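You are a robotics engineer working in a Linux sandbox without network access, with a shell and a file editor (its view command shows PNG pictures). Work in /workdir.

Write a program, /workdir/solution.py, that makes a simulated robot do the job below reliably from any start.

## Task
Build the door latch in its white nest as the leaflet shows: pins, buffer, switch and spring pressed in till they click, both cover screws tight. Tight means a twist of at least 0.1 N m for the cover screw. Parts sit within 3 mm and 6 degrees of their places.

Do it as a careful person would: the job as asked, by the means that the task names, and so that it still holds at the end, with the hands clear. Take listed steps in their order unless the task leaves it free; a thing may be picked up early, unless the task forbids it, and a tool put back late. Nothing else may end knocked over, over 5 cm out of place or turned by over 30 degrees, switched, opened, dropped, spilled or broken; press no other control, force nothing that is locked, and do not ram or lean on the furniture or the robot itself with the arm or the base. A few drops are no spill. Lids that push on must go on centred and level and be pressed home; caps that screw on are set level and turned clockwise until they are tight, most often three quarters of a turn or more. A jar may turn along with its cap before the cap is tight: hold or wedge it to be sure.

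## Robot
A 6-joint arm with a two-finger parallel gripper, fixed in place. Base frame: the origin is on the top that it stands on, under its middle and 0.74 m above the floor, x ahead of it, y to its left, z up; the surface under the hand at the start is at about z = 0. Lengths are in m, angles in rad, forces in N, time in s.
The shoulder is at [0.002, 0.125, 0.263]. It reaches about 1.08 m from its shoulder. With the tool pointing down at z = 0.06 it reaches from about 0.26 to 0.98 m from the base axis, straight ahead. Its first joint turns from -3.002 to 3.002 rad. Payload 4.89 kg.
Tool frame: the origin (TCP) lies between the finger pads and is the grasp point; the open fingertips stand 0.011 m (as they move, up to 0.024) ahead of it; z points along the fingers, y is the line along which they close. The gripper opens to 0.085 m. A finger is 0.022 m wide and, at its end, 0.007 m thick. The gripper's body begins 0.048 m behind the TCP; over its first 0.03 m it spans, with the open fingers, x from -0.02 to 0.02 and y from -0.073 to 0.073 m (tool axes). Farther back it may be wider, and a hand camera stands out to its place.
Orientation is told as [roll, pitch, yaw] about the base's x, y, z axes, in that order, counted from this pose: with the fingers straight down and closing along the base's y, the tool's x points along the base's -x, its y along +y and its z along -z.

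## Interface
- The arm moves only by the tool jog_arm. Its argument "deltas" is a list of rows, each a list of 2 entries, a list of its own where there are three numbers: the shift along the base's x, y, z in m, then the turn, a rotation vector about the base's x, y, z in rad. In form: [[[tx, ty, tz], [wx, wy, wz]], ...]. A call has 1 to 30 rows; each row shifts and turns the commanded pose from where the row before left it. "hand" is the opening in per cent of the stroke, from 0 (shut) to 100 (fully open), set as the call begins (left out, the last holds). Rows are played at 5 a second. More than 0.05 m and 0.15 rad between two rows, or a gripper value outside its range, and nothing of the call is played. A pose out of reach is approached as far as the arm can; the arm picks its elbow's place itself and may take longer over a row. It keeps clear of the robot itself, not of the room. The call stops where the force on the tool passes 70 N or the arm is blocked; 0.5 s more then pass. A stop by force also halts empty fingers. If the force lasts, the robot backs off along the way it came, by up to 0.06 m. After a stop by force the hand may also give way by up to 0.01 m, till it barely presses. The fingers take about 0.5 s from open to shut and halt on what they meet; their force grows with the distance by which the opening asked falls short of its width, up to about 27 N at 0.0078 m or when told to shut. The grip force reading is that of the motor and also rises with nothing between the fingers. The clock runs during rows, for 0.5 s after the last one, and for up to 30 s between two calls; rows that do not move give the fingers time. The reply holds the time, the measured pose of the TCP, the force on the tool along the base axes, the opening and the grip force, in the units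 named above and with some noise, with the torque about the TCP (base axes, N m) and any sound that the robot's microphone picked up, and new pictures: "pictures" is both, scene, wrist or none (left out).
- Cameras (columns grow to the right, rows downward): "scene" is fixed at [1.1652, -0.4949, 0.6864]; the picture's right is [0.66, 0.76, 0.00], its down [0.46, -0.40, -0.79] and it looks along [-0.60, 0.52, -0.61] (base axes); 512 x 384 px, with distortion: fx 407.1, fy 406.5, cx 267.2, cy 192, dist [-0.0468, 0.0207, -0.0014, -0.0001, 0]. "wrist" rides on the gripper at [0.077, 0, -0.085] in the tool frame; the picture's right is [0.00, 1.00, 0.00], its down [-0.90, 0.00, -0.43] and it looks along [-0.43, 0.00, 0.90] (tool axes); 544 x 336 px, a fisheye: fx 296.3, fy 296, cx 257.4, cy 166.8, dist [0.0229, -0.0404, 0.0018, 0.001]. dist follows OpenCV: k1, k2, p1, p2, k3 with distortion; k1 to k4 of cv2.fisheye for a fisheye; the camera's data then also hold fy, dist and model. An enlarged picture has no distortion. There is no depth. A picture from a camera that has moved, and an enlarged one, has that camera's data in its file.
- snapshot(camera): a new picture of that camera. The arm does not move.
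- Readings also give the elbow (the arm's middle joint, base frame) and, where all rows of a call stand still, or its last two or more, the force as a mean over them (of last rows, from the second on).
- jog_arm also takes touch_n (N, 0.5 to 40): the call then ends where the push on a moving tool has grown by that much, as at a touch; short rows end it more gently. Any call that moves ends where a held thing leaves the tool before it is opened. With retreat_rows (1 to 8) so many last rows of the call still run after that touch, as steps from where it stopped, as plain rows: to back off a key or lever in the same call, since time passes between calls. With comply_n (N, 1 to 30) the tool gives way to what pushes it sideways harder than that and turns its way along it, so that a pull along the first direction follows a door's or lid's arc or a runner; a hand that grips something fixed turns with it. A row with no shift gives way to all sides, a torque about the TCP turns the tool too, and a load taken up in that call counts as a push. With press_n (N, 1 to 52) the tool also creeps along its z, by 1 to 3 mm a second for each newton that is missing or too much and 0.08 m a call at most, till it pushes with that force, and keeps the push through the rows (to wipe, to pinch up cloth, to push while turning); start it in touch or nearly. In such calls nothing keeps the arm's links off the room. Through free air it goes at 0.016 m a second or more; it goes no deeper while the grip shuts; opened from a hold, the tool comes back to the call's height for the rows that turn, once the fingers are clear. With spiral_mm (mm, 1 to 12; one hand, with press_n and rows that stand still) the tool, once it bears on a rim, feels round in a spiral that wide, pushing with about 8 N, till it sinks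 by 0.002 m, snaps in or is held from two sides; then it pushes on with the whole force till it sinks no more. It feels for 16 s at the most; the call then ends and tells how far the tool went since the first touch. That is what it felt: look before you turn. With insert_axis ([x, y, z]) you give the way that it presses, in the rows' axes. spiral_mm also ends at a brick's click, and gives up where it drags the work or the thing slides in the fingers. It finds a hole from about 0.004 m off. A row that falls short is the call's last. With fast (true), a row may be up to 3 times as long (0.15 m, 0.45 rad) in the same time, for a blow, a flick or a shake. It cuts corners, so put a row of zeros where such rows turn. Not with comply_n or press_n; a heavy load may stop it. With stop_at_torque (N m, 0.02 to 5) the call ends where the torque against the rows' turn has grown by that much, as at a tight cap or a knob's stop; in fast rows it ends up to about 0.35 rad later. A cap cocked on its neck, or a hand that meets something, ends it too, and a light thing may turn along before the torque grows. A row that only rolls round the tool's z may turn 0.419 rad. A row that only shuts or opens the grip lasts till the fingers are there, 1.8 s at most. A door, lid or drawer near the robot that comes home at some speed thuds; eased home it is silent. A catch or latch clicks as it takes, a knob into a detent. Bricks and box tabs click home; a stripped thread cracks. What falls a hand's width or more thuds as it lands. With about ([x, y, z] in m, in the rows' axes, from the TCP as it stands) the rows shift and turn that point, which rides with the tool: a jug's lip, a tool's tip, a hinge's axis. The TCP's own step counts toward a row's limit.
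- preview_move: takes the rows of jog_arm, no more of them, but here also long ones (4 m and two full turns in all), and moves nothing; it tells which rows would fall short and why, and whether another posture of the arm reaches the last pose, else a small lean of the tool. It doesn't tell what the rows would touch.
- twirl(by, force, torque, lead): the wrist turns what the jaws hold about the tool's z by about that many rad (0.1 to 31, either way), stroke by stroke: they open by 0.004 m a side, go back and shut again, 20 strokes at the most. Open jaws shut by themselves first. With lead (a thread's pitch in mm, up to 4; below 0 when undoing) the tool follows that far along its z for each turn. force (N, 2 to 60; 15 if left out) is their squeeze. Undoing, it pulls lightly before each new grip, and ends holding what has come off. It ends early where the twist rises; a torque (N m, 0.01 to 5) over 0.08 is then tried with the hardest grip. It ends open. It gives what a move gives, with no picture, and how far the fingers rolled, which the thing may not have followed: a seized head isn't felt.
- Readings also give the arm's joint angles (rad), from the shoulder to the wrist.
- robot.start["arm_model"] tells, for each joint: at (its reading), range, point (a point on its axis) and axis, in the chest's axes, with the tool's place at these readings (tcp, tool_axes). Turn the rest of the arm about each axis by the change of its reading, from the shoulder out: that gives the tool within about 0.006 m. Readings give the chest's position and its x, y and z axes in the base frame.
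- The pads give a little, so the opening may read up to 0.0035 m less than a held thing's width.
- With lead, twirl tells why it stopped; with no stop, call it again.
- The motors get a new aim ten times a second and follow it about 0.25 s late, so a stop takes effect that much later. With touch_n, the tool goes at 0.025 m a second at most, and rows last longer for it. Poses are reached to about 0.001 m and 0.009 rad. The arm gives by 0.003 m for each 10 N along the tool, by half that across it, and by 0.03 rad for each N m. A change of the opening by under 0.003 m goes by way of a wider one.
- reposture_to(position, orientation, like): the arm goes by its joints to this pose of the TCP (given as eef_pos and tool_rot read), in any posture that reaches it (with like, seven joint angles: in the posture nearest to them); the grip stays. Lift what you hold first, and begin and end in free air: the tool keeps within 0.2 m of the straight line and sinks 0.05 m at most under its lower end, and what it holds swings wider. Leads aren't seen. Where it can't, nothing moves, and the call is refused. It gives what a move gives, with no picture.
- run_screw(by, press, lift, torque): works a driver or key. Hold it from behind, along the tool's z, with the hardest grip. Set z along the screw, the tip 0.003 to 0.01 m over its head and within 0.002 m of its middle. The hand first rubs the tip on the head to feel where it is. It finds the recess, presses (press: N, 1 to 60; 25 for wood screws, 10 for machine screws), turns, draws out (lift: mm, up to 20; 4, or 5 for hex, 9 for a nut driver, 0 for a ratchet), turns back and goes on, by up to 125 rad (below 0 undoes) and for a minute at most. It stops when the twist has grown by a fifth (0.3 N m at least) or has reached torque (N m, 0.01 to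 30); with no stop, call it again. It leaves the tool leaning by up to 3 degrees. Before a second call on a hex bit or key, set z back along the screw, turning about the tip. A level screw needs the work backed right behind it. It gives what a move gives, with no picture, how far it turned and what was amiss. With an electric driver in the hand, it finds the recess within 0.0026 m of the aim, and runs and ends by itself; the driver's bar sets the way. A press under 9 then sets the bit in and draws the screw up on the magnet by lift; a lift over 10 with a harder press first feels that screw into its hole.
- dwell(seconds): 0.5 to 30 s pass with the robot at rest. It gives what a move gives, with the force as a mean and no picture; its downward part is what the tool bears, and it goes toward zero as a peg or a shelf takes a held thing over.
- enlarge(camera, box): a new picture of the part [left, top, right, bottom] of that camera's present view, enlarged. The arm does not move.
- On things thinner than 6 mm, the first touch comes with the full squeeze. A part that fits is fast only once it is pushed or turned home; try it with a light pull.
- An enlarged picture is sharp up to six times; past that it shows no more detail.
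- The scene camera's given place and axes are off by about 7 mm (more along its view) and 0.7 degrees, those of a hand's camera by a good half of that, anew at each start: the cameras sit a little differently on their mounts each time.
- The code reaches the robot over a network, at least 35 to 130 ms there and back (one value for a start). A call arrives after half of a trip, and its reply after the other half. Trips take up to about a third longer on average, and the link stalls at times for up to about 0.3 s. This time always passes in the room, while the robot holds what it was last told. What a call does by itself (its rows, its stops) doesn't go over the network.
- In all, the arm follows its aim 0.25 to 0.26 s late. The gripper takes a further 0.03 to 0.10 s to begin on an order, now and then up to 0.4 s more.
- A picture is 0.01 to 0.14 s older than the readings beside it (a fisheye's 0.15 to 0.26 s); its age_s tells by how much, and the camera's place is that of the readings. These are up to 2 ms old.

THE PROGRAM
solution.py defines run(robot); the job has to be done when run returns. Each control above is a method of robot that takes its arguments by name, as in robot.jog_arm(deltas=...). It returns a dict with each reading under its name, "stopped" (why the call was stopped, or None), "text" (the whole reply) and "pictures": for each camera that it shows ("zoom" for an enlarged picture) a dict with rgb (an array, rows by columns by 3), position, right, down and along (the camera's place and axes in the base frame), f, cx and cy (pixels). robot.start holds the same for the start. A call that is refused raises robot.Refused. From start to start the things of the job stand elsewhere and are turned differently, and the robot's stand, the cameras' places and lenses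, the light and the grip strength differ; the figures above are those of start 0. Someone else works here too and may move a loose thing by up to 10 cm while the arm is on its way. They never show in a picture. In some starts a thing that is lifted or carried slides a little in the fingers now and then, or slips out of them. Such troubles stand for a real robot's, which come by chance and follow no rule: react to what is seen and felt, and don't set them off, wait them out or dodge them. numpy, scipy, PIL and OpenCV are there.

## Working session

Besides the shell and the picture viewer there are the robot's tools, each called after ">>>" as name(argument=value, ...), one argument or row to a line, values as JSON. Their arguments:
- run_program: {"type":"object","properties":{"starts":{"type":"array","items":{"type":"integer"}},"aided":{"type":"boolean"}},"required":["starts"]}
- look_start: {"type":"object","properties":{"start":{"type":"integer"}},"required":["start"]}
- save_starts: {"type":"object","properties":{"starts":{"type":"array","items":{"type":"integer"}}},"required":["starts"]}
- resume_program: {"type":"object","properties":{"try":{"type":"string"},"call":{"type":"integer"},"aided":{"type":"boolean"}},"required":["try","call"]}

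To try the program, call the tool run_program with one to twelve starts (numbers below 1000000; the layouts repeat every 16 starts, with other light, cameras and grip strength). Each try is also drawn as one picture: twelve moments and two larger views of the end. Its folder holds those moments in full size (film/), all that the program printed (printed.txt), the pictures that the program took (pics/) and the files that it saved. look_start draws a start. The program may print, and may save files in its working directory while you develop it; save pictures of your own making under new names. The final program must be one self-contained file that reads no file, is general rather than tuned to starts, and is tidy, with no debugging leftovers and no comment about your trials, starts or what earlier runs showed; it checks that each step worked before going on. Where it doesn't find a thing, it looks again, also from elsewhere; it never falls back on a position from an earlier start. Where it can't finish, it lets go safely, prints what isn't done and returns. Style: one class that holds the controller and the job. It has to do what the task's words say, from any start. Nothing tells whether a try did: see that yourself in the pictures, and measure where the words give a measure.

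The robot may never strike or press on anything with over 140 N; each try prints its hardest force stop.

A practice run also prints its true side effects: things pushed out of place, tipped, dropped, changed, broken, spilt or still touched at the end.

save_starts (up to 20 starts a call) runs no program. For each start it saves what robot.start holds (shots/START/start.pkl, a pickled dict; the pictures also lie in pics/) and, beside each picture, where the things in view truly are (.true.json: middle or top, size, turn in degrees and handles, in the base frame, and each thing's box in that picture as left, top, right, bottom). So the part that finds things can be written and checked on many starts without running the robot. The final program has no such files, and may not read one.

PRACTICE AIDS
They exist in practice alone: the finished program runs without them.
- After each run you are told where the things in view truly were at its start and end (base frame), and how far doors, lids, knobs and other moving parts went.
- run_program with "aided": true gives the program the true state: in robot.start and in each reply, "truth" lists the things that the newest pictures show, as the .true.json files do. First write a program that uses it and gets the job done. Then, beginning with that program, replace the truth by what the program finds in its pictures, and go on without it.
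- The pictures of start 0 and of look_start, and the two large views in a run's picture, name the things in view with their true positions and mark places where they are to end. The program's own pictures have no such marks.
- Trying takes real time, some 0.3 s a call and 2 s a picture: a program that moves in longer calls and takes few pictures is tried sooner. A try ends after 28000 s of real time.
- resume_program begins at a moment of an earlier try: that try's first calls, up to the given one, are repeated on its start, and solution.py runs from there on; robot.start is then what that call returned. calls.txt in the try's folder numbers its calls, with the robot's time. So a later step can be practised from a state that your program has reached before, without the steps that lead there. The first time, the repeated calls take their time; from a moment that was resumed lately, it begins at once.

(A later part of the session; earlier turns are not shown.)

>>> run_program(
  starts=[112,113,114,115,116,117,118,119,120,121,122,123],
  aided=false,
)

```text
start 112: the program ran to its end; ended at 998 s after 469 calls; force stops 0; side effects: none; picture: runs/045_start112/film.png
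truly, at the start (base frame, m): latch frame middle [0.476, -0.043, 0.012], turned -146.0 degrees; latch claw middle [0.374, 0.119, 0.008], turned -114.0 degrees; latch pawl middle [0.218, 0.142, 0.008], turned -61.0 degrees; release lever middle [0.397, 0.245, 0.01], turned -101.0 degrees; latch cover middle [0.527, 0.253, 0.009], turned 18.0 degrees; pivot pin middle [0.934, 0.172, 0.015], turned 6.0 degrees; pivot pin middle [0.642, 0.023, 0.015], turned -117.0 degrees; rubber buffer middle [0.77, 0.246, 0.009], turned 79.0 degrees; micro switch middle [0.629, -0.04, 0.008], turned -151.0 degrees; pawl spring middle [0.958, -0.068, 0.007], turned -164.0 degrees; cover screw middle [0.918, 0.016, 0.008], turned 108.0 degrees; cover screw middle [0.718, 0.24, 0.008], turned 115.0 degrees
truly, at the end (base frame, m): latch frame middle [0.6, 0.12, 0.032], turned 0.0 degrees; latch claw middle [0.587, 0.112, 0.034], turned 1.0 degrees; latch pawl middle [0.623, 0.112, 0.034], turned -1.0 degrees; release lever middle [0.649, 0.118, 0.046], turned -2.0 degrees; latch cover middle [0.6, 0.128, 0.052], turned 0.0 degrees; pivot pin middle [0.574, 0.112, 0.035], turned -102.0 degrees; pivot pin middle [0.628, 0.13, 0.035], turned -101.0 degrees; pawl spring middle [0.643, 0.106, 0.028], turned 0.0 degrees; cover screw middle [0.652, 0.148, 0.042], turned -35.0 degrees; cover screw middle [0.548, 0.148, 0.042], turned -146.0 degrees; leaflet middle [0.64, 0.445, 0.133], turned -5.0 degrees; electric cross screwdriver middle [0.926, 0.27, 0.159], turned -16.0 degrees; way bar (green end pushed in: it drives in; red: o middle [0.924, 0.265, 0.109], slid to 0.005 (shut -0.005, open 0.005); electric cross screwdriver shaft middle [0.925, 0.269, 0.055], turned to 0.1 degrees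 (shut 0.0, open 360.0); tool block middle [0.925, 0.27, 0.035], turned -16.0 degrees
truly, parts that move: way bar (green end pushed in: it drives in; red: o slides from -5 (shut) to 5 (open) mm: 5 at the start, 5 to 5 on the way, 5 at the end; electric cross screwdriver shaft turns from 0 (shut) to 360 (open) degrees: -0 at the start, -0 to 0.1 on the way, 0.1 at the end
The latch is built and both screws are tight.

start 113: the program ran to its end; ended at 1288 s after 550 calls; force stops 0; side effects: none; picture: runs/045_start113/film.png
truly, at the start (base frame, m): latch frame middle [0.36, 0.002, 0.012], turned -87.0 degrees; latch claw middle [0.167, 0.227, 0.008], turned 96.0 degrees; latch pawl middle [0.132, 0.3, 0.008], turned 107.0 degrees; release lever middle [0.414, 0.336, 0.01], turned 126.0 degrees; latch cover middle [0.535, 0.314, 0.009], turned -57.0 degrees; pivot pin middle [0.62, 0.232, 0.015], turned 63.0 degrees; pivot pin middle [0.345, 0.318, 0.015], turned -47.0 degrees; rubber buffer middle [0.745, 0.199, 0.009], turned -63.0 degrees; micro switch middle [0.484, 0.041, 0.008], turned -45.0 degrees; pawl spring middle [0.576, 0.077, 0.007], turned -116.0 degrees; cover screw middle [0.587, 0.164, 0.008], turned 34.0 degrees; cover screw middle [0.641, 0.288, 0.008], turned 151.0 degrees; leaflet middle [0.499, 0.501, 0.133], turned 0.0 degrees; electric cross screwdriver middle [0.762, 0.29, 0.159], turned 22.0 degrees; way bar (green end pushed in: it drives in; red: o middle [0.764, 0.286, 0.108], slid to 0.005 (shut -0.005, open 0.005); electric cross screwdriver shaft middle [0.762, 0.291, 0.055], turned to -0.0 degrees (shut 0.0, open 360.0)
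truly, at the end (base frame, m): latch frame middle [0.45, 0.17, 0.032], turned 0.0 degrees; latch claw middle [0.437, 0.161, 0.034], turned -1.0 degrees; latch pawl middle [0.473, 0.163, 0.034], turned -2.0 degrees; release lever middle [0.499, 0.169, 0.046], turned -1.0 degrees; latch cover middle [0.45, 0.179, 0.052], turned -1.0 degrees; pivot pin middle [0.424, 0.162, 0.035], turned 5.0 degrees; pivot pin middle [0.478, 0.18, 0.035], turned -77.0 degrees; pawl spring middle [0.493, 0.156, 0.028], turned 0.0 degrees; cover screw middle [0.398, 0.198, 0.042], turned 161.0 degrees; cover screw middle [0.502, 0.198, 0.042], turned -96.0 degrees; electric cross screwdriver middle [0.764, 0.292, 0.159], turned 23.0 degrees; leaflet middle [0.499, 0.501, 0.133], turned 0.0 degrees; way bar (green end pushed in: it drives in; red: o middle [0.765, 0.287, 0.109], slid to 0.005 (shut -0.005, open 0.005); electric cross screwdriver shaft middle [0.762, 0.291, 0.055], turned to 0.0 degrees (shut 0.0, open 360.0); tool block middle [0.762, 0.291, 0.035], turned 22.0 degrees
truly, parts that move: way bar (green end pushed in: it drives in; red: o slides from -5 (shut) to 5 (open) mm: 5 at the start, 5 to 5 on the way, 5 at the end; electric cross screwdriver shaft turns from 0 (shut) to 360 (open) degrees: -0 at the start, -0 to -0 on the way, 0 at the end
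The latch is built and both screws are tight.

start 114: the program ran to its end; ended at 1027 s after 470 calls; force stops 0; side effects: none; picture: runs/045_start114/film.png
truly, at the start (base frame, m): latch frame middle [0.465, 0.028, 0.012], turned 175.0 degrees; latch claw middle [0.338, 0.333, 0.008], turned -121.0 degrees; latch pawl middle [0.178, 0.164, 0.008], turned -22.0 degrees; release lever middle [0.256, 0.217, 0.01], turned -46.0 degrees; latch cover middle [0.48, 0.347, 0.009], turned 147.0 degrees; pivot pin middle [0.486, 0.121, 0.015], turned 18.0 degrees; pivot pin middle [0.619, 0.148, 0.015], turned -127.0 degrees; rubber buffer middle [0.7, 0.067, 0.009], turned -134.0 degrees; micro switch middle [0.898, 0.14, 0.008], turned -162.0 degrees; pawl spring middle [0.535, 0.115, 0.007], turned -13.0 degrees; cover screw middle [0.593, 0.065, 0.008], turned 103.0 degrees; cover screw middle [0.663, 0.335, 0.008], turned 106.0 degrees; electric cross screwdriver middle [0.813, 0.315, 0.159], turned -32.0 degrees; way bar (green end pushed in: it drives in; red: o middle [0.811, 0.312, 0.108], slid to 0.005 (shut -0.005, open 0.005); electric cross screwdriver shaft middle [0.814, 0.316, 0.055], turned to -0.0 degrees (shut 0.0, open 360.0); tool block middle [0.814, 0.316, 0.035], turned -32.0 degrees
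truly, at the end (base frame, m): latch frame middle [0.5, 0.22, 0.032], turned 0.0 degrees; latch claw middle [0.487, 0.211, 0.034], turned 0.0 degrees; latch pawl middle [0.523, 0.213, 0.034], turned -1.0 degrees; release lever middle [0.549, 0.219, 0.046], turned -1.0 degrees; latch cover middle [0.5, 0.229, 0.052], turned 0.0 degrees; pivot pin middle [0.528, 0.23, 0.035], turned 34.0 degrees; pivot pin middle [0.474, 0.212, 0.035], turned 145.0 degrees; pawl spring middle [0.543, 0.206, 0.028], turned 0.0 degrees; cover screw middle [0.552, 0.248, 0.042], turned -22.0 degrees; cover screw middle [0.448, 0.248, 0.042], turned -124.0 degrees; leaflet middle [0.466, 0.529, 0.133], turned 0.0 degrees; electric cross screwdriver middle [0.813, 0.313, 0.159], turned -32.0 degrees; way bar (green end pushed in: it drives in; red: o middle [0.81, 0.309, 0.108], slid to 0.005 (shut -0.005, open 0.005); electric cross screwdriver shaft middle [0.812, 0.315, 0.055], turned to 0.1 degrees (shut 0.0, open 360.0); tool block middle [0.812, 0.315, 0.035], turned -32.0 degrees
truly, parts that move: way bar (green end pushed in: it drives in; red: o slides from -5 (shut) to 5 (open) mm: 5 at the start, 5 to 5 on the way, 5 at the end; electric cross screwdriver shaft turns from 0 (shut) to 360 (open) degrees: -0 at the start, -0 to 0.1 on the way, 0.1 at the end
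The latch is built and both screws are tight.

start 115: the program ran to its end; ended at 868 s after 427 calls; force stops 0; side effects: none; picture: runs/045_start115/film.png
truly, at the start (base frame, m): latch frame middle [0.364, 0.047, 0.012], turned -175.0 degrees; latch claw middle [0.413, 0.166, 0.008], turned -23.0 degrees; latch pawl middle [0.15, 0.338, 0.008], turned -10.0 degrees; release lever middle [0.238, 0.303, 0.01], turned 52.0 degrees; latch cover middle [0.359, 0.342, 0.009], turned 27.0 degrees; pivot pin middle [0.552, 0.155, 0.015], turned 24.0 degrees; pivot pin middle [0.486, 0.451, 0.015], turned 134.0 degrees; rubber buffer middle [0.583, 0.399, 0.009], turned 121.0 degrees; micro switch middle [0.515, 0.376, 0.008], turned -60.0 degrees; pawl spring middle [0.741, 0.145, 0.007], turned -165.0 degrees; cover screw middle [0.788, 0.121, 0.008], turned 6.0 degrees; cover screw middle [0.581, 0.354, 0.008], turned -15.0 degrees
truly, at the end (base frame, m): latch frame middle [0.5, 0.27, 0.032], turned 0.0 degrees; latch claw middle [0.487, 0.261, 0.034], turned -1.0 degrees; latch pawl middle [0.523, 0.263, 0.034], turned -1.0 degrees; release lever middle [0.549, 0.269, 0.046], turned -1.0 degrees; latch cover middle [0.5, 0.279, 0.052], turned -1.0 degrees; pivot pin middle [0.474, 0.262, 0.035], turned -23.0 degrees; pivot pin middle [0.528, 0.28, 0.035], turned 122.0 degrees; pawl spring middle [0.543, 0.256, 0.028], turned 0.0 degrees; cover screw middle [0.552, 0.298, 0.042], turned 152.0 degrees; cover screw middle [0.448, 0.298, 0.042], turned 98.0 degrees; electric cross screwdriver middle [0.724, 0.414, 0.159], turned -18.0 degrees; way bar (green end pushed in: it drives in; red: o middle [0.722, 0.408, 0.109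], slid to 0.005 (shut -0.005, open 0.005); electric cross screwdriver shaft middle [0.723, 0.412, 0.055], turned to 0.0 degrees (shut 0.0, open 360.0); tool block middle [0.723, 0.412, 0.035], turned -18.0 degrees; leaflet middle [0.56, 0.601, 0.133], turned 0.0 degrees
truly, parts that move: way bar (green end pushed in: it drives in; red: o slides from -5 (shut) to 5 (open) mm: 5 at the start, 5 to 5 on the way, 5 at the end; electric cross screwdriver shaft turns from 0 (shut) to 360 (open) degrees: -0 at the start, -0 to -0 on the way, 0 at the end
The latch is built and both screws are tight.

start 116: the program ran to its end; ended at 1520 s after 623 calls; force stops 0; side effects: none; picture: runs/045_start116/film.png
truly, at the start (base frame, m): latch frame middle [0.518, -0.095, 0.012], turned -51.0 degrees; latch claw middle [0.242, -0.088, 0.008], turned 0.0 degrees; latch pawl middle [0.453, 0.031, 0.008], turned 77.0 degrees; release lever middle [0.375, 0.151, 0.01], turned 168.0 degrees; latch cover middle [0.331, 0.041, 0.009], turned -77.0 degrees; pivot pin middle [0.616, -0.102, 0.015], turned 8.0 degrees; pivot pin middle [0.865, 0.121, 0.015], turned 40.0 degrees; rubber buffer middle [0.783, 0.094, 0.009], turned 110.0 degrees; micro switch middle [0.627, 0.198, 0.008], turned -44.0 degrees; pawl spring middle [0.721, -0.115, 0.007], turned 102.0 degrees; cover screw middle [0.742, 0.106, 0.008], turned -111.0 degrees; cover screw middle [0.946, 0.055, 0.008], turned 73.0 degrees; leaflet middle [0.673, 0.375, 0.133], turned -14.0 degrees
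truly, at the end (base frame, m): latch frame middle [0.6, 0.07, 0.032], turned 0.0 degrees; latch claw middle [0.587, 0.062, 0.034], turned 2.0 degrees; latch pawl middle [0.623, 0.063, 0.034], turned -1.0 degrees; release lever middle [0.649, 0.069, 0.046], turned -2.0 degrees; latch cover middle [0.6, 0.079, 0.052], turned -1.0 degrees; pivot pin middle [0.628, 0.08, 0.035], turned 36.0 degrees; pivot pin middle [0.574, 0.062, 0.035], turned -7.0 degrees; pawl spring middle [0.643, 0.056, 0.028], turned -1.0 degrees; cover screw middle [0.652, 0.098, 0.042], turned 109.0 degrees; cover screw middle [0.548, 0.098, 0.042], turned 103.0 degrees; leaflet middle [0.673, 0.375, 0.133], turned -14.0 degrees; electric cross screwdriver middle [0.958, 0.146, 0.159], turned 19.0 degrees; way bar (green end pushed in: it drives in; red: o middle [0.958, 0.141, 0.109], slid to 0.005 (shut -0.005, open 0.005); electric cross screwdriver shaft middle [0.956, 0.145, 0.055], turned to 0.1 degrees (shut 0.0, open 360.0); tool block middle [0.956, 0.145, 0.035], turned 19.0 degrees
truly, parts that move: way bar (green end pushed in: it drives in; red: o slides from -5 (shut) to 5 (open) mm: 5 at the start, 5 to 5 on the way, 5 at the end; electric cross screwdriver shaft turns from 0 (shut) to 360 (open) degrees: -0 at the start, -0 to 0.1 on the way, 0.1 at the end
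The latch is built and both screws are tight.

start 117: the program ran to its end; ended at 903 s after 415 calls; force stops 0; side effects: none; picture: runs/045_start117/film.png
truly, at the start (base frame, m): latch frame middle [0.296, -0.42, 0.012], turned -102.0 degrees; latch claw middle [0.269, -0.28, 0.008], turned -116.0 degrees; latch pawl middle [0.236, -0.084, 0.008], turned -139.0 degrees; release lever middle [0.272, -0.183, 0.01], turned -129.0 degrees; latch cover middle [0.499, -0.168, 0.009], turned 131.0 degrees; pivot pin middle [0.367, -0.292, 0.015], turned -100.0 degrees; pivot pin middle [0.605, -0.351, 0.015], turned -110.0 degrees; rubber buffer middle [0.398, -0.463, 0.009], turned -171.0 degrees; micro switch middle [0.398, -0.602, 0.008], turned -124.0 degrees; pawl spring middle [0.624, -0.293, 0.007], turned 100.0 degrees; cover screw middle [0.61, -0.31, 0.008], turned 165.0 degrees; cover screw middle [0.706, -0.491, 0.008], turned 93.0 degrees; electric cross screwdriver middle [0.772, -0.418, 0.159], turned -18.0 degrees; way bar (green end pushed in: it drives in; red: o middle [0.771, -0.422, 0.108], slid to 0.005 (shut -0.005, open 0.005); electric cross screwdriver shaft middle [0.773, -0.417, 0.055], turned to -0.0 degrees (shut 0.0, open 360.0); tool block middle [0.773, -0.417, 0.035], turned -18.0 degrees
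truly, at the end (base frame, m): latch frame middle [0.438, -0.269, 0.032], turned -45.0 degrees; latch claw middle [0.423, -0.265, 0.034], turned -45.0 degrees; latch pawl middle [0.45, -0.29, 0.034], turned -47.0 degrees; release lever middle [0.472, -0.304, 0.046], turned -47.0 degrees; latch cover middle [0.445, -0.262, 0.052], turned -46.0 degrees; pivot pin middle [0.465, -0.281, 0.035], turned 171.0 degrees; pivot pin middle [0.414, -0.256, 0.035], turned -139.0 degrees; pawl spring middle [0.459, -0.309, 0.028], turned -45.0 degrees; cover screw middle [0.422, -0.212, 0.042], turned -76.0 degrees; cover screw middle [0.495, -0.286, 0.042], turned 154.0 degrees; leaflet middle [0.636, 0.011, 0.133], turned -45.0 degrees; electric cross screwdriver middle [0.773, -0.418, 0.159], turned -19.0 degrees; way bar (green end pushed in: it drives in; red: o middle [0.771, -0.422, 0.108], slid to 0.005 (shut -0.005, open 0.005); tool block middle [0.774, -0.417, 0.035], turned -18.0 degrees
truly, parts that move: way bar (green end pushed in: it drives in; red: o slides from -5 (shut) to 5 (open) mm: 5 at the start, 5 to 5 on the way, 5 at the end; electric cross screwdriver shaft turns from 0 (shut) to 360 (open) degrees: -0 at the start, -0 to -0 on the way, 0 at the end
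The latch is built and both screws are tight.

start 118: the program ran to its end; ended at 1024 s after 495 calls; force stops 0; side effects: none; picture: runs/045_start118/film.png
truly, at the start (base frame, m): latch frame middle [0.34, 0.16, 0.012], turned -4.0 degrees; latch claw middle [0.469, 0.081, 0.008], turned -41.0 degrees; latch pawl middle [0.158, 0.249, 0.008], turned -105.0 degrees; release lever middle [0.392, 0.276, 0.01], turned -109.0 degrees; latch cover middle [0.389, 0.425, 0.009], turned 109.0 degrees; pivot pin middle [0.884, 0.281, 0.015], turned 41.0 degrees; pivot pin middle [0.659, 0.194, 0.015], turned 132.0 degrees; rubber buffer middle [0.678, 0.101, 0.009], turned -107.0 degrees; micro switch middle [0.555, 0.374, 0.008], turned -136.0 degrees; pawl spring middle [0.951, 0.106, 0.007], turned 130.0 degrees; cover screw middle [0.525, 0.09, 0.008], turned 169.0 degrees; cover screw middle [0.764, 0.062, 0.008], turned -22.0 degrees
truly, at the end (base frame, m): latch frame middle [0.55, 0.22, 0.032], turned 0.0 degrees; latch claw middle [0.537, 0.212, 0.034], turned 0.0 degrees; latch pawl middle [0.573, 0.213, 0.034], turned -1.0 degrees; release lever middle [0.599, 0.219, 0.046], turned -2.0 degrees; latch cover middle [0.55, 0.229, 0.052], turned 0.0 degrees; pivot pin middle [0.524, 0.212, 0.035], turned -122.0 degrees; pivot pin middle [0.578, 0.23, 0.035], turned 176.0 degrees; pawl spring middle [0.593, 0.206, 0.028], turned -1.0 degrees; cover screw middle [0.498, 0.248, 0.042], turned -49.0 degrees; cover screw middle [0.602, 0.248, 0.042], turned 125.0 degrees; electric cross screwdriver middle [0.835, 0.35, 0.159], turned -8.0 degrees; way bar (green end pushed in: it drives in; red: o middle [0.835, 0.346, 0.108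], slid to 0.005 (shut -0.005, open 0.005); leaflet middle [0.711, 0.513, 0.133], turned 2.0 degrees; electric cross screwdriver shaft middle [0.836, 0.351, 0.055], turned to 0.1 degrees (shut 0.0, open 360.0); tool block middle [0.836, 0.352, 0.035], turned -8.0 degrees
truly, parts that move: way bar (green end pushed in: it drives in; red: o slides from -5 (shut) to 5 (open) mm: 5 at the start, 5 to 5 on the way, 5 at the end; electric cross screwdriver shaft turns from 0 (shut) to 360 (open) degrees: -0 at the start, -0 to 0.1 on the way, 0.1 at the end
The latch is built and both screws are tight.

start 119: the program ran to its end; ended at 1179 s after 535 calls; force stops 0; side effects: none; picture: runs/045_start119/film.png
truly, at the start (base frame, m): latch frame middle [0.341, 0.017, 0.012], turned 60.0 degrees; latch claw middle [0.319, 0.24, 0.008], turned -106.0 degrees; latch pawl middle [0.574, 0.233, 0.008], turned -81.0 degrees; release lever middle [0.407, 0.149, 0.01], turned -157.0 degrees; latch cover middle [0.723, 0.225, 0.009], turned -57.0 degrees; pivot pin middle [0.809, 0.202, 0.015], turned 161.0 degrees; pivot pin middle [0.668, -0.029, 0.015], turned 110.0 degrees; rubber buffer middle [0.751, -0.046, 0.009], turned 69.0 degrees; micro switch middle [0.522, 0.009, 0.008], turned -136.0 degrees; pawl spring middle [0.73, 0.098, 0.007], turned 114.0 degrees; leaflet middle [0.631, 0.447, 0.133], turned -4.0 degrees
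truly, at the end (base frame, m): latch frame middle [0.6, 0.12, 0.032], turned 0.0 degrees; latch claw middle [0.587, 0.112, 0.034], turned 0.0 degrees; latch pawl middle [0.623, 0.113, 0.034], turned -2.0 degrees; release lever middle [0.648, 0.118, 0.046], turned -2.0 degrees; latch cover middle [0.6, 0.129, 0.052], turned 0.0 degrees; pivot pin middle [0.628, 0.13, 0.035], turned 149.0 degrees; pivot pin middle [0.574, 0.112, 0.035], turned 93.0 degrees; pawl spring middle [0.643, 0.106, 0.028], turned 0.0 degrees; cover screw middle [0.652, 0.148, 0.042], turned -129.0 degrees; cover screw middle [0.548, 0.148, 0.042], turned -56.0 degrees; leaflet middle [0.631, 0.447, 0.133], turned -4.0 degrees; electric cross screwdriver middle [0.933, 0.226, 0.159], turned 14.0 degrees; way bar (green end pushed in: it drives in; red: o middle [0.933, 0.221, 0.109], slid to 0.005 (shut -0.005, open 0.005); tool block middle [0.931, 0.226, 0.035], turned 15.0 degrees
truly, parts that move: way bar (green end pushed in: it drives in; red: o slides from -5 (shut) to 5 (open) mm: 5 at the start, 5 to 5 on the way, 5 at the end; electric cross screwdriver shaft turns from 0 (shut) to 360 (open) degrees: -0 at the start, -0 to 0.1 on the way, 0.1 at the end
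The latch is built and both screws are tight.

start 120: the program ran to its end; ended at 1274 s after 560 calls; force stops 0; side effects: none; picture: runs/045_start120/film.png
truly, at the start (base frame, m): latch frame middle [0.349, -0.62, 0.012], turned 105.0 degrees; latch claw middle [0.161, -0.954, 0.008], turned 105.0 degrees; latch pawl middle [0.213, -0.801, 0.008], turned 175.0 degrees; release lever middle [0.311, -0.836, 0.01], turned 11.0 degrees; latch cover middle [0.137, -0.496, 0.009], turned 42.0 degrees; pivot pin middle [0.413, -0.466, 0.015], turned 10.0 degrees; pivot pin middle [0.367, -0.389, 0.015], turned -6.0 degrees; rubber buffer middle [0.187, -0.357, 0.009], turned -160.0 degrees; micro switch middle [0.455, -0.526, 0.008], turned -12.0 degrees; pawl spring middle [0.345, -0.495, 0.007], turned -155.0 degrees; cover screw middle [0.298, -0.229, 0.008], turned -15.0 degrees; cover screw middle [0.383, -0.499, 0.008], turned -35.0 degrees; leaflet middle [-0.136, -0.59, 0.133], turned 91.0 degrees
truly, at the end (base frame, m): latch frame middle [0.23, -0.6, 0.032], turned 90.0 degrees; latch claw middle [0.238, -0.613, 0.034], turned 91.0 degrees; latch pawl middle [0.237, -0.577, 0.034], turned 88.0 degrees; release lever middle [0.232, -0.551, 0.046], turned 88.0 degrees; latch cover middle [0.221, -0.6, 0.052], turned 90.0 degrees; pivot pin middle [0.238, -0.626, 0.035], turned -66.0 degrees; pivot pin middle [0.22, -0.572, 0.035], turned -35.0 degrees; pawl spring middle [0.244, -0.557, 0.028], turned 90.0 degrees; cover screw middle [0.202, -0.548, 0.042], turned 72.0 degrees; cover screw middle [0.202, -0.652, 0.042], turned 53.0 degrees; electric cross screwdriver middle [0.081, -0.32, 0.159], turned 68.0 degrees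; way bar (green end pushed in: it drives in; red: o middle [0.086, -0.321, 0.109], slid to 0.005 (shut -0.005, open 0.005); electric cross screwdriver shaft middle [0.082, -0.318, 0.055], turned to 0.1 degrees (shut 0.0, open 360.0); tool block middle [0.082, -0.318, 0.035], turned 68.0 degrees; leaflet middle [-0.136, -0.59, 0.133], turned 91.0 degrees
truly, parts that move: way bar (green end pushed in: it drives in; red: o slides from -5 (shut) to 5 (open) mm: 5 at the start, 5 to 5 on the way, 5 at the end; electric cross screwdriver shaft turns from 0 (shut) to 360 (open) degrees: -0 at the start, -0 to 0.1 on the way, 0.1 at the end
The latch is built and both screws are tight.

start 121: the program ran to its end; ended at 1600 s after 598 calls; force stops 0; side effects: none; picture: runs/045_start121/film.png
truly, at the start (base frame, m): latch frame middle [0.487, 0.103, 0.012], turned -91.0 degrees; latch claw middle [0.146, 0.217, 0.008], turned -167.0 degrees; latch pawl middle [0.367, 0.187, 0.008], turned 71.0 degrees; release lever middle [0.439, 0.42, 0.01], turned -88.0 degrees; latch cover middle [0.371, 0.3, 0.009], turned -88.0 degrees; pivot pin middle [0.571, 0.179, 0.015], turned -85.0 degrees; pivot pin middle [0.692, 0.042, 0.015], turned 165.0 degrees; rubber buffer middle [0.604, 0.216, 0.009], turned 76.0 degrees; micro switch middle [0.524, 0.396, 0.008], turned 56.0 degrees; pawl spring middle [0.617, 0.271, 0.006], turned -180.0 degrees; cover screw middle [0.659, 0.369, 0.008], turned 110.0 degrees; cover screw middle [0.758, 0.145, 0.008], turned -119.0 degrees
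truly, at the end (base frame, m): latch frame middle [0.5, 0.27, 0.032], turned 0.0 degrees; latch claw middle [0.487, 0.26, 0.034], turned -9.0 degrees; latch pawl middle [0.525, 0.263, 0.038], turned -3.0 degrees; release lever middle [0.439, 0.42, 0.01], turned -88.0 degrees; latch cover middle [0.371, 0.3, 0.009], turned -88.0 degrees; pivot pin middle [0.499, 0.301, 0.03], turned -116.0 degrees; pivot pin middle [0.474, 0.262, 0.035], turned 134.0 degrees; rubber buffer middle [0.5, 0.287, 0.029], turned 2.0 degrees; micro switch middle [0.472, 0.289, 0.029], turned -1.0 degrees; pawl spring middle [0.543, 0.256, 0.028], turned 1.0 degrees; cover screw middle [0.659, 0.369, 0.008], turned 110.0 degrees; cover screw middle [0.758, 0.145, 0.008], turned -119.0 degrees; electric cross screwdriver middle [0.74, 0.388, 0.159], turned -8.0 degrees; way bar (green end pushed in: it drives in; red: o middle [0.74, 0.383, 0.108], slid to 0.005 (shut -0.005, open 0.005); tool block middle [0.741, 0.389, 0.035], turned -8.0 degrees; leaflet middle [0.512, 0.6, 0.133], turned 2.0 degrees
truly, parts that move: way bar (green end pushed in: it drives in; red: o slides from -5 (shut) to 5 (open) mm: 5 at the start, 5 to 5 on the way, 5 at the end; electric cross screwdriver shaft turns from 0 (shut) to 360 (open) degrees: -0 at the start, -0 to -0 on the way, -0 at the end
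Stopped: a part that has popped out would not click in again. Not done: setting in the pawl, setting in the lever, setting in the cover, setting in the screw, setting in the screw, tightening the screws, the last check, clearing away.

start 122: the program ran to its end; ended at 1667 s after 670 calls; force stops 0; side effects: none; picture: runs/045_start122/film.png
truly, at the start (base frame, m): latch frame middle [0.11, 0.399, 0.012], turned -57.0 degrees; latch claw middle [-0.093, 0.48, 0.008], turned -25.0 degrees; latch pawl middle [0.029, 0.549, 0.008], turned 165.0 degrees; release lever middle [0.208, 0.246, 0.01], turned 94.0 degrees; latch cover middle [0.124, 0.709, 0.009], turned 17.0 degrees; pivot pin middle [0.259, 0.704, 0.015], turned -33.0 degrees; pivot pin middle [0.062, 0.635, 0.015], turned 82.0 degrees; rubber buffer middle [0.437, 0.809, 0.008], turned 141.0 degrees; micro switch middle [0.3, 0.538, 0.008], turned 14.0 degrees; pawl spring middle [0.273, 0.475, 0.007], turned 118.0 degrees; cover screw middle [0.441, 0.619, 0.008], turned 42.0 degrees; electric cross screwdriver middle [0.243, 0.844, 0.159], turned 27.0 degrees; leaflet middle [-0.029, 0.825, 0.133], turned 41.0 degrees; way bar (green end pushed in: it drives in; red: o middle [0.246, 0.84, 0.108], slid to 0.005 (shut -0.005, open 0.005)
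truly, at the end (base frame, m): latch frame middle [0.198, 0.58, 0.032], turned 45.0 degrees; latch claw middle [0.195, 0.565, 0.034], turned 45.0 degrees; latch pawl middle [0.219, 0.591, 0.034], turned 43.0 degrees; release lever middle [0.234, 0.613, 0.046], turned 42.0 degrees; latch cover middle [0.192, 0.586, 0.052], turned 45.0 degrees; pivot pin middle [0.185, 0.556, 0.035], turned -96.0 degrees; pivot pin middle [0.211, 0.607, 0.035], turned 67.0 degrees; pawl spring middle [0.238, 0.6, 0.028], turned 45.0 degrees; cover screw middle [0.141, 0.563, 0.042], turned -175.0 degrees; cover screw middle [0.215, 0.636, 0.042], turned -112.0 degrees; electric cross screwdriver middle [0.242, 0.847, 0.159], turned 27.0 degrees; way bar (green end pushed in: it drives in; red: o middle [0.245, 0.842, 0.109], slid to 0.005 (shut -0.005, open 0.005); electric cross screwdriver shaft middle [0.243, 0.846, 0.055], turned to 0.1 degrees (shut 0.0, open 360.0); tool block middle [0.243, 0.845, 0.035], turned 27.0 degrees; leaflet middle [-0.029, 0.825, 0.133], turned 41.0 degrees
truly, parts that move: way bar (green end pushed in: it drives in; red: o slides from -5 (shut) to 5 (open) mm: 5 at the start, 5 to 5 on the way, 5 at the end; electric cross screwdriver shaft turns from 0 (shut) to 360 (open) degrees: -0 at the start, -0 to 0.1 on the way, 0.1 at the end
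The latch is built and both screws are tight.

start 123: the program ran to its end; ended at 1389 s after 591 calls; force stops 0; side effects: none; picture: runs/045_start123/film.png
truly, at the start (base frame, m): latch frame middle [0.473, -0.793, 0.012], turned 37.0 degrees; latch claw middle [0.348, -0.749, 0.008], turned 19.0 degrees; latch pawl middle [0.347, -0.861, 0.008], turned 48.0 degrees; release lever middle [0.195, -0.74, 0.01], turned 27.0 degrees; latch cover middle [0.111, -0.674, 0.009], turned 38.0 degrees; pivot pin middle [0.248, -0.369, 0.015], turned -140.0 degrees; pivot pin middle [0.463, -0.663, 0.015], turned 27.0 degrees; rubber buffer middle [0.293, -0.529, 0.009], turned -177.0 degrees; micro switch middle [0.157, -0.358, 0.008], turned 45.0 degrees; pawl spring middle [0.111, -0.564, 0.007], turned -96.0 degrees; cover screw middle [0.203, -0.523, 0.005], turned 159.0 degrees; cover screw middle [0.147, -0.549, 0.008], turned -150.0 degrees; electric cross screwdriver middle [-0.014, -0.464, 0.159], turned 131.0 degrees; way bar (green end pushed in: it drives in; red: o middle [-0.01, -0.461, 0.108], slid to 0.005 (shut -0.005, open 0.005); electric cross screwdriver shaft middle [-0.014, -0.465, 0.055], turned to -0.0 degrees (shut 0.0, open 360.0); tool block middle [-0.015, -0.465, 0.035], turned 131.0 degrees
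truly, at the end (base frame, m): latch frame middle [0.234, -0.615, 0.032], turned 135.0 degrees; latch claw middle [0.248, -0.619, 0.034], turned 137.0 degrees; latch pawl middle [0.222, -0.594, 0.034], turned 134.0 degrees; release lever middle [0.2, -0.58, 0.046], turned 133.0 degrees; latch cover middle [0.227, -0.621, 0.052], turned 134.0 degrees; pivot pin middle [0.258, -0.628, 0.035], turned -154.0 degrees; pivot pin middle [0.207, -0.602, 0.035], turned 39.0 degrees; pawl spring middle [0.213, -0.575, 0.028], turned 135.0 degrees; cover screw middle [0.25, -0.672, 0.042], turned 119.0 degrees; cover screw middle [0.177, -0.598, 0.042], turned -86.0 degrees; electric cross screwdriver middle [-0.015, -0.465, 0.159], turned 131.0 degrees; way bar (green end pushed in: it drives in; red: o middle [-0.011, -0.462, 0.109], slid to 0.005 (shut -0.005, open 0.005); electric cross screwdriver shaft middle [-0.014, -0.466, 0.055], turned to 0.1 degrees (shut 0.0, open 360.0); tool block middle [-0.013, -0.466, 0.035], turned 131.0 degrees; leaflet middle [-0.095, -0.759, 0.133], turned 128.0 degrees
truly, parts that move: way bar (green end pushed in: it drives in; red: o slides from -5 (shut) to 5 (open) mm: 5 at the start, 5 to 5 on the way, 5 at the end; electric cross screwdriver shaft turns from 0 (shut) to 360 (open) degrees: -0 at the start, -0 to 0.1 on the way, 0.1 at the end
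The latch is built and both screws are tight.
```

```bash
cd /workdir; ls; cmp solution.py tmp/final_v2.py && echo same; ls -d *045* ; wc -l src/*.py
```

```text
__pycache__
build.py
fin.sh
mk.sh
pics
runs
shots
solution.py
src
start0
tmp
same
  1279 src/ctrl.py
    95 src/dev.py
   288 src/geom.py
     5 src/head.py
     2 src/main.py
   207 src/parts.py
   329 src/vision.py
     9 src/x_a.py
    10 src/x_all.py
    23 src/x_b.py
    40 src/x_c.py
    16 src/x_d.py
    47 src/x_drop.py
    25 src/x_e.py
    17 src/x_f.py
    30 src/x_g.py
    23 src/x_h.py
    17 src/x_i.py
    34 src/x_survey.py
  2496 totalls: cannot access '*045*': No such file or directory
```

```bash
cd /workdir; cat tmp/pv.py; d=$(find . -maxdepth 3 -type d -name '045_start121'); echo $d; ls $d; cat $d/printed.txt; ls $d/pics | grep png | wc -l; wc -l $d/calls.txt
```

```text
import sys,glob,os,cv2,numpy as np
run,lo,hi=sys.argv[1],int(sys.argv[2]),int(sys.argv[3]); cols=int(sys.argv[4]) if len(sys.argv)>4 else 4
ims=[]
for f in sorted(glob.glob(f'/workdir/runs/{run}/pics/*_zoom.png'),key=lambda f:int(os.path.basename(f).split('_')[0])):
    n=int(os.path.basename(f).split('_')[0])
    if lo<=n<=hi:
        im=cv2.resize(cv2.imread(f),(1400//cols,)*2,interpolation=cv2.INTER_AREA); cv2.putText(im,str(n),(5,22),0,0.7,(0,255,255),2); ims.append(im)
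ims=ims[:cols*cols]
while len(ims)%cols: ims.append(np.zeros_like(ims[0]))
cv2.imwrite('/workdir/tmp/a.png',np.vstack([np.hstack(ims[i:i+cols]) for i in range(0,len(ims),cols)]))
./runs/045_start121
calls.txt
film
film.png
pics
printed.txt
solution.py
Stopped: a part that has popped out would not click in again. Not done: setting in the pawl, setting in the lever, setting in the cover, setting in the screw, setting in the screw, tightening the screws, the last check, clearing away.
149
598 ./runs/045_start121/calls.txt
```

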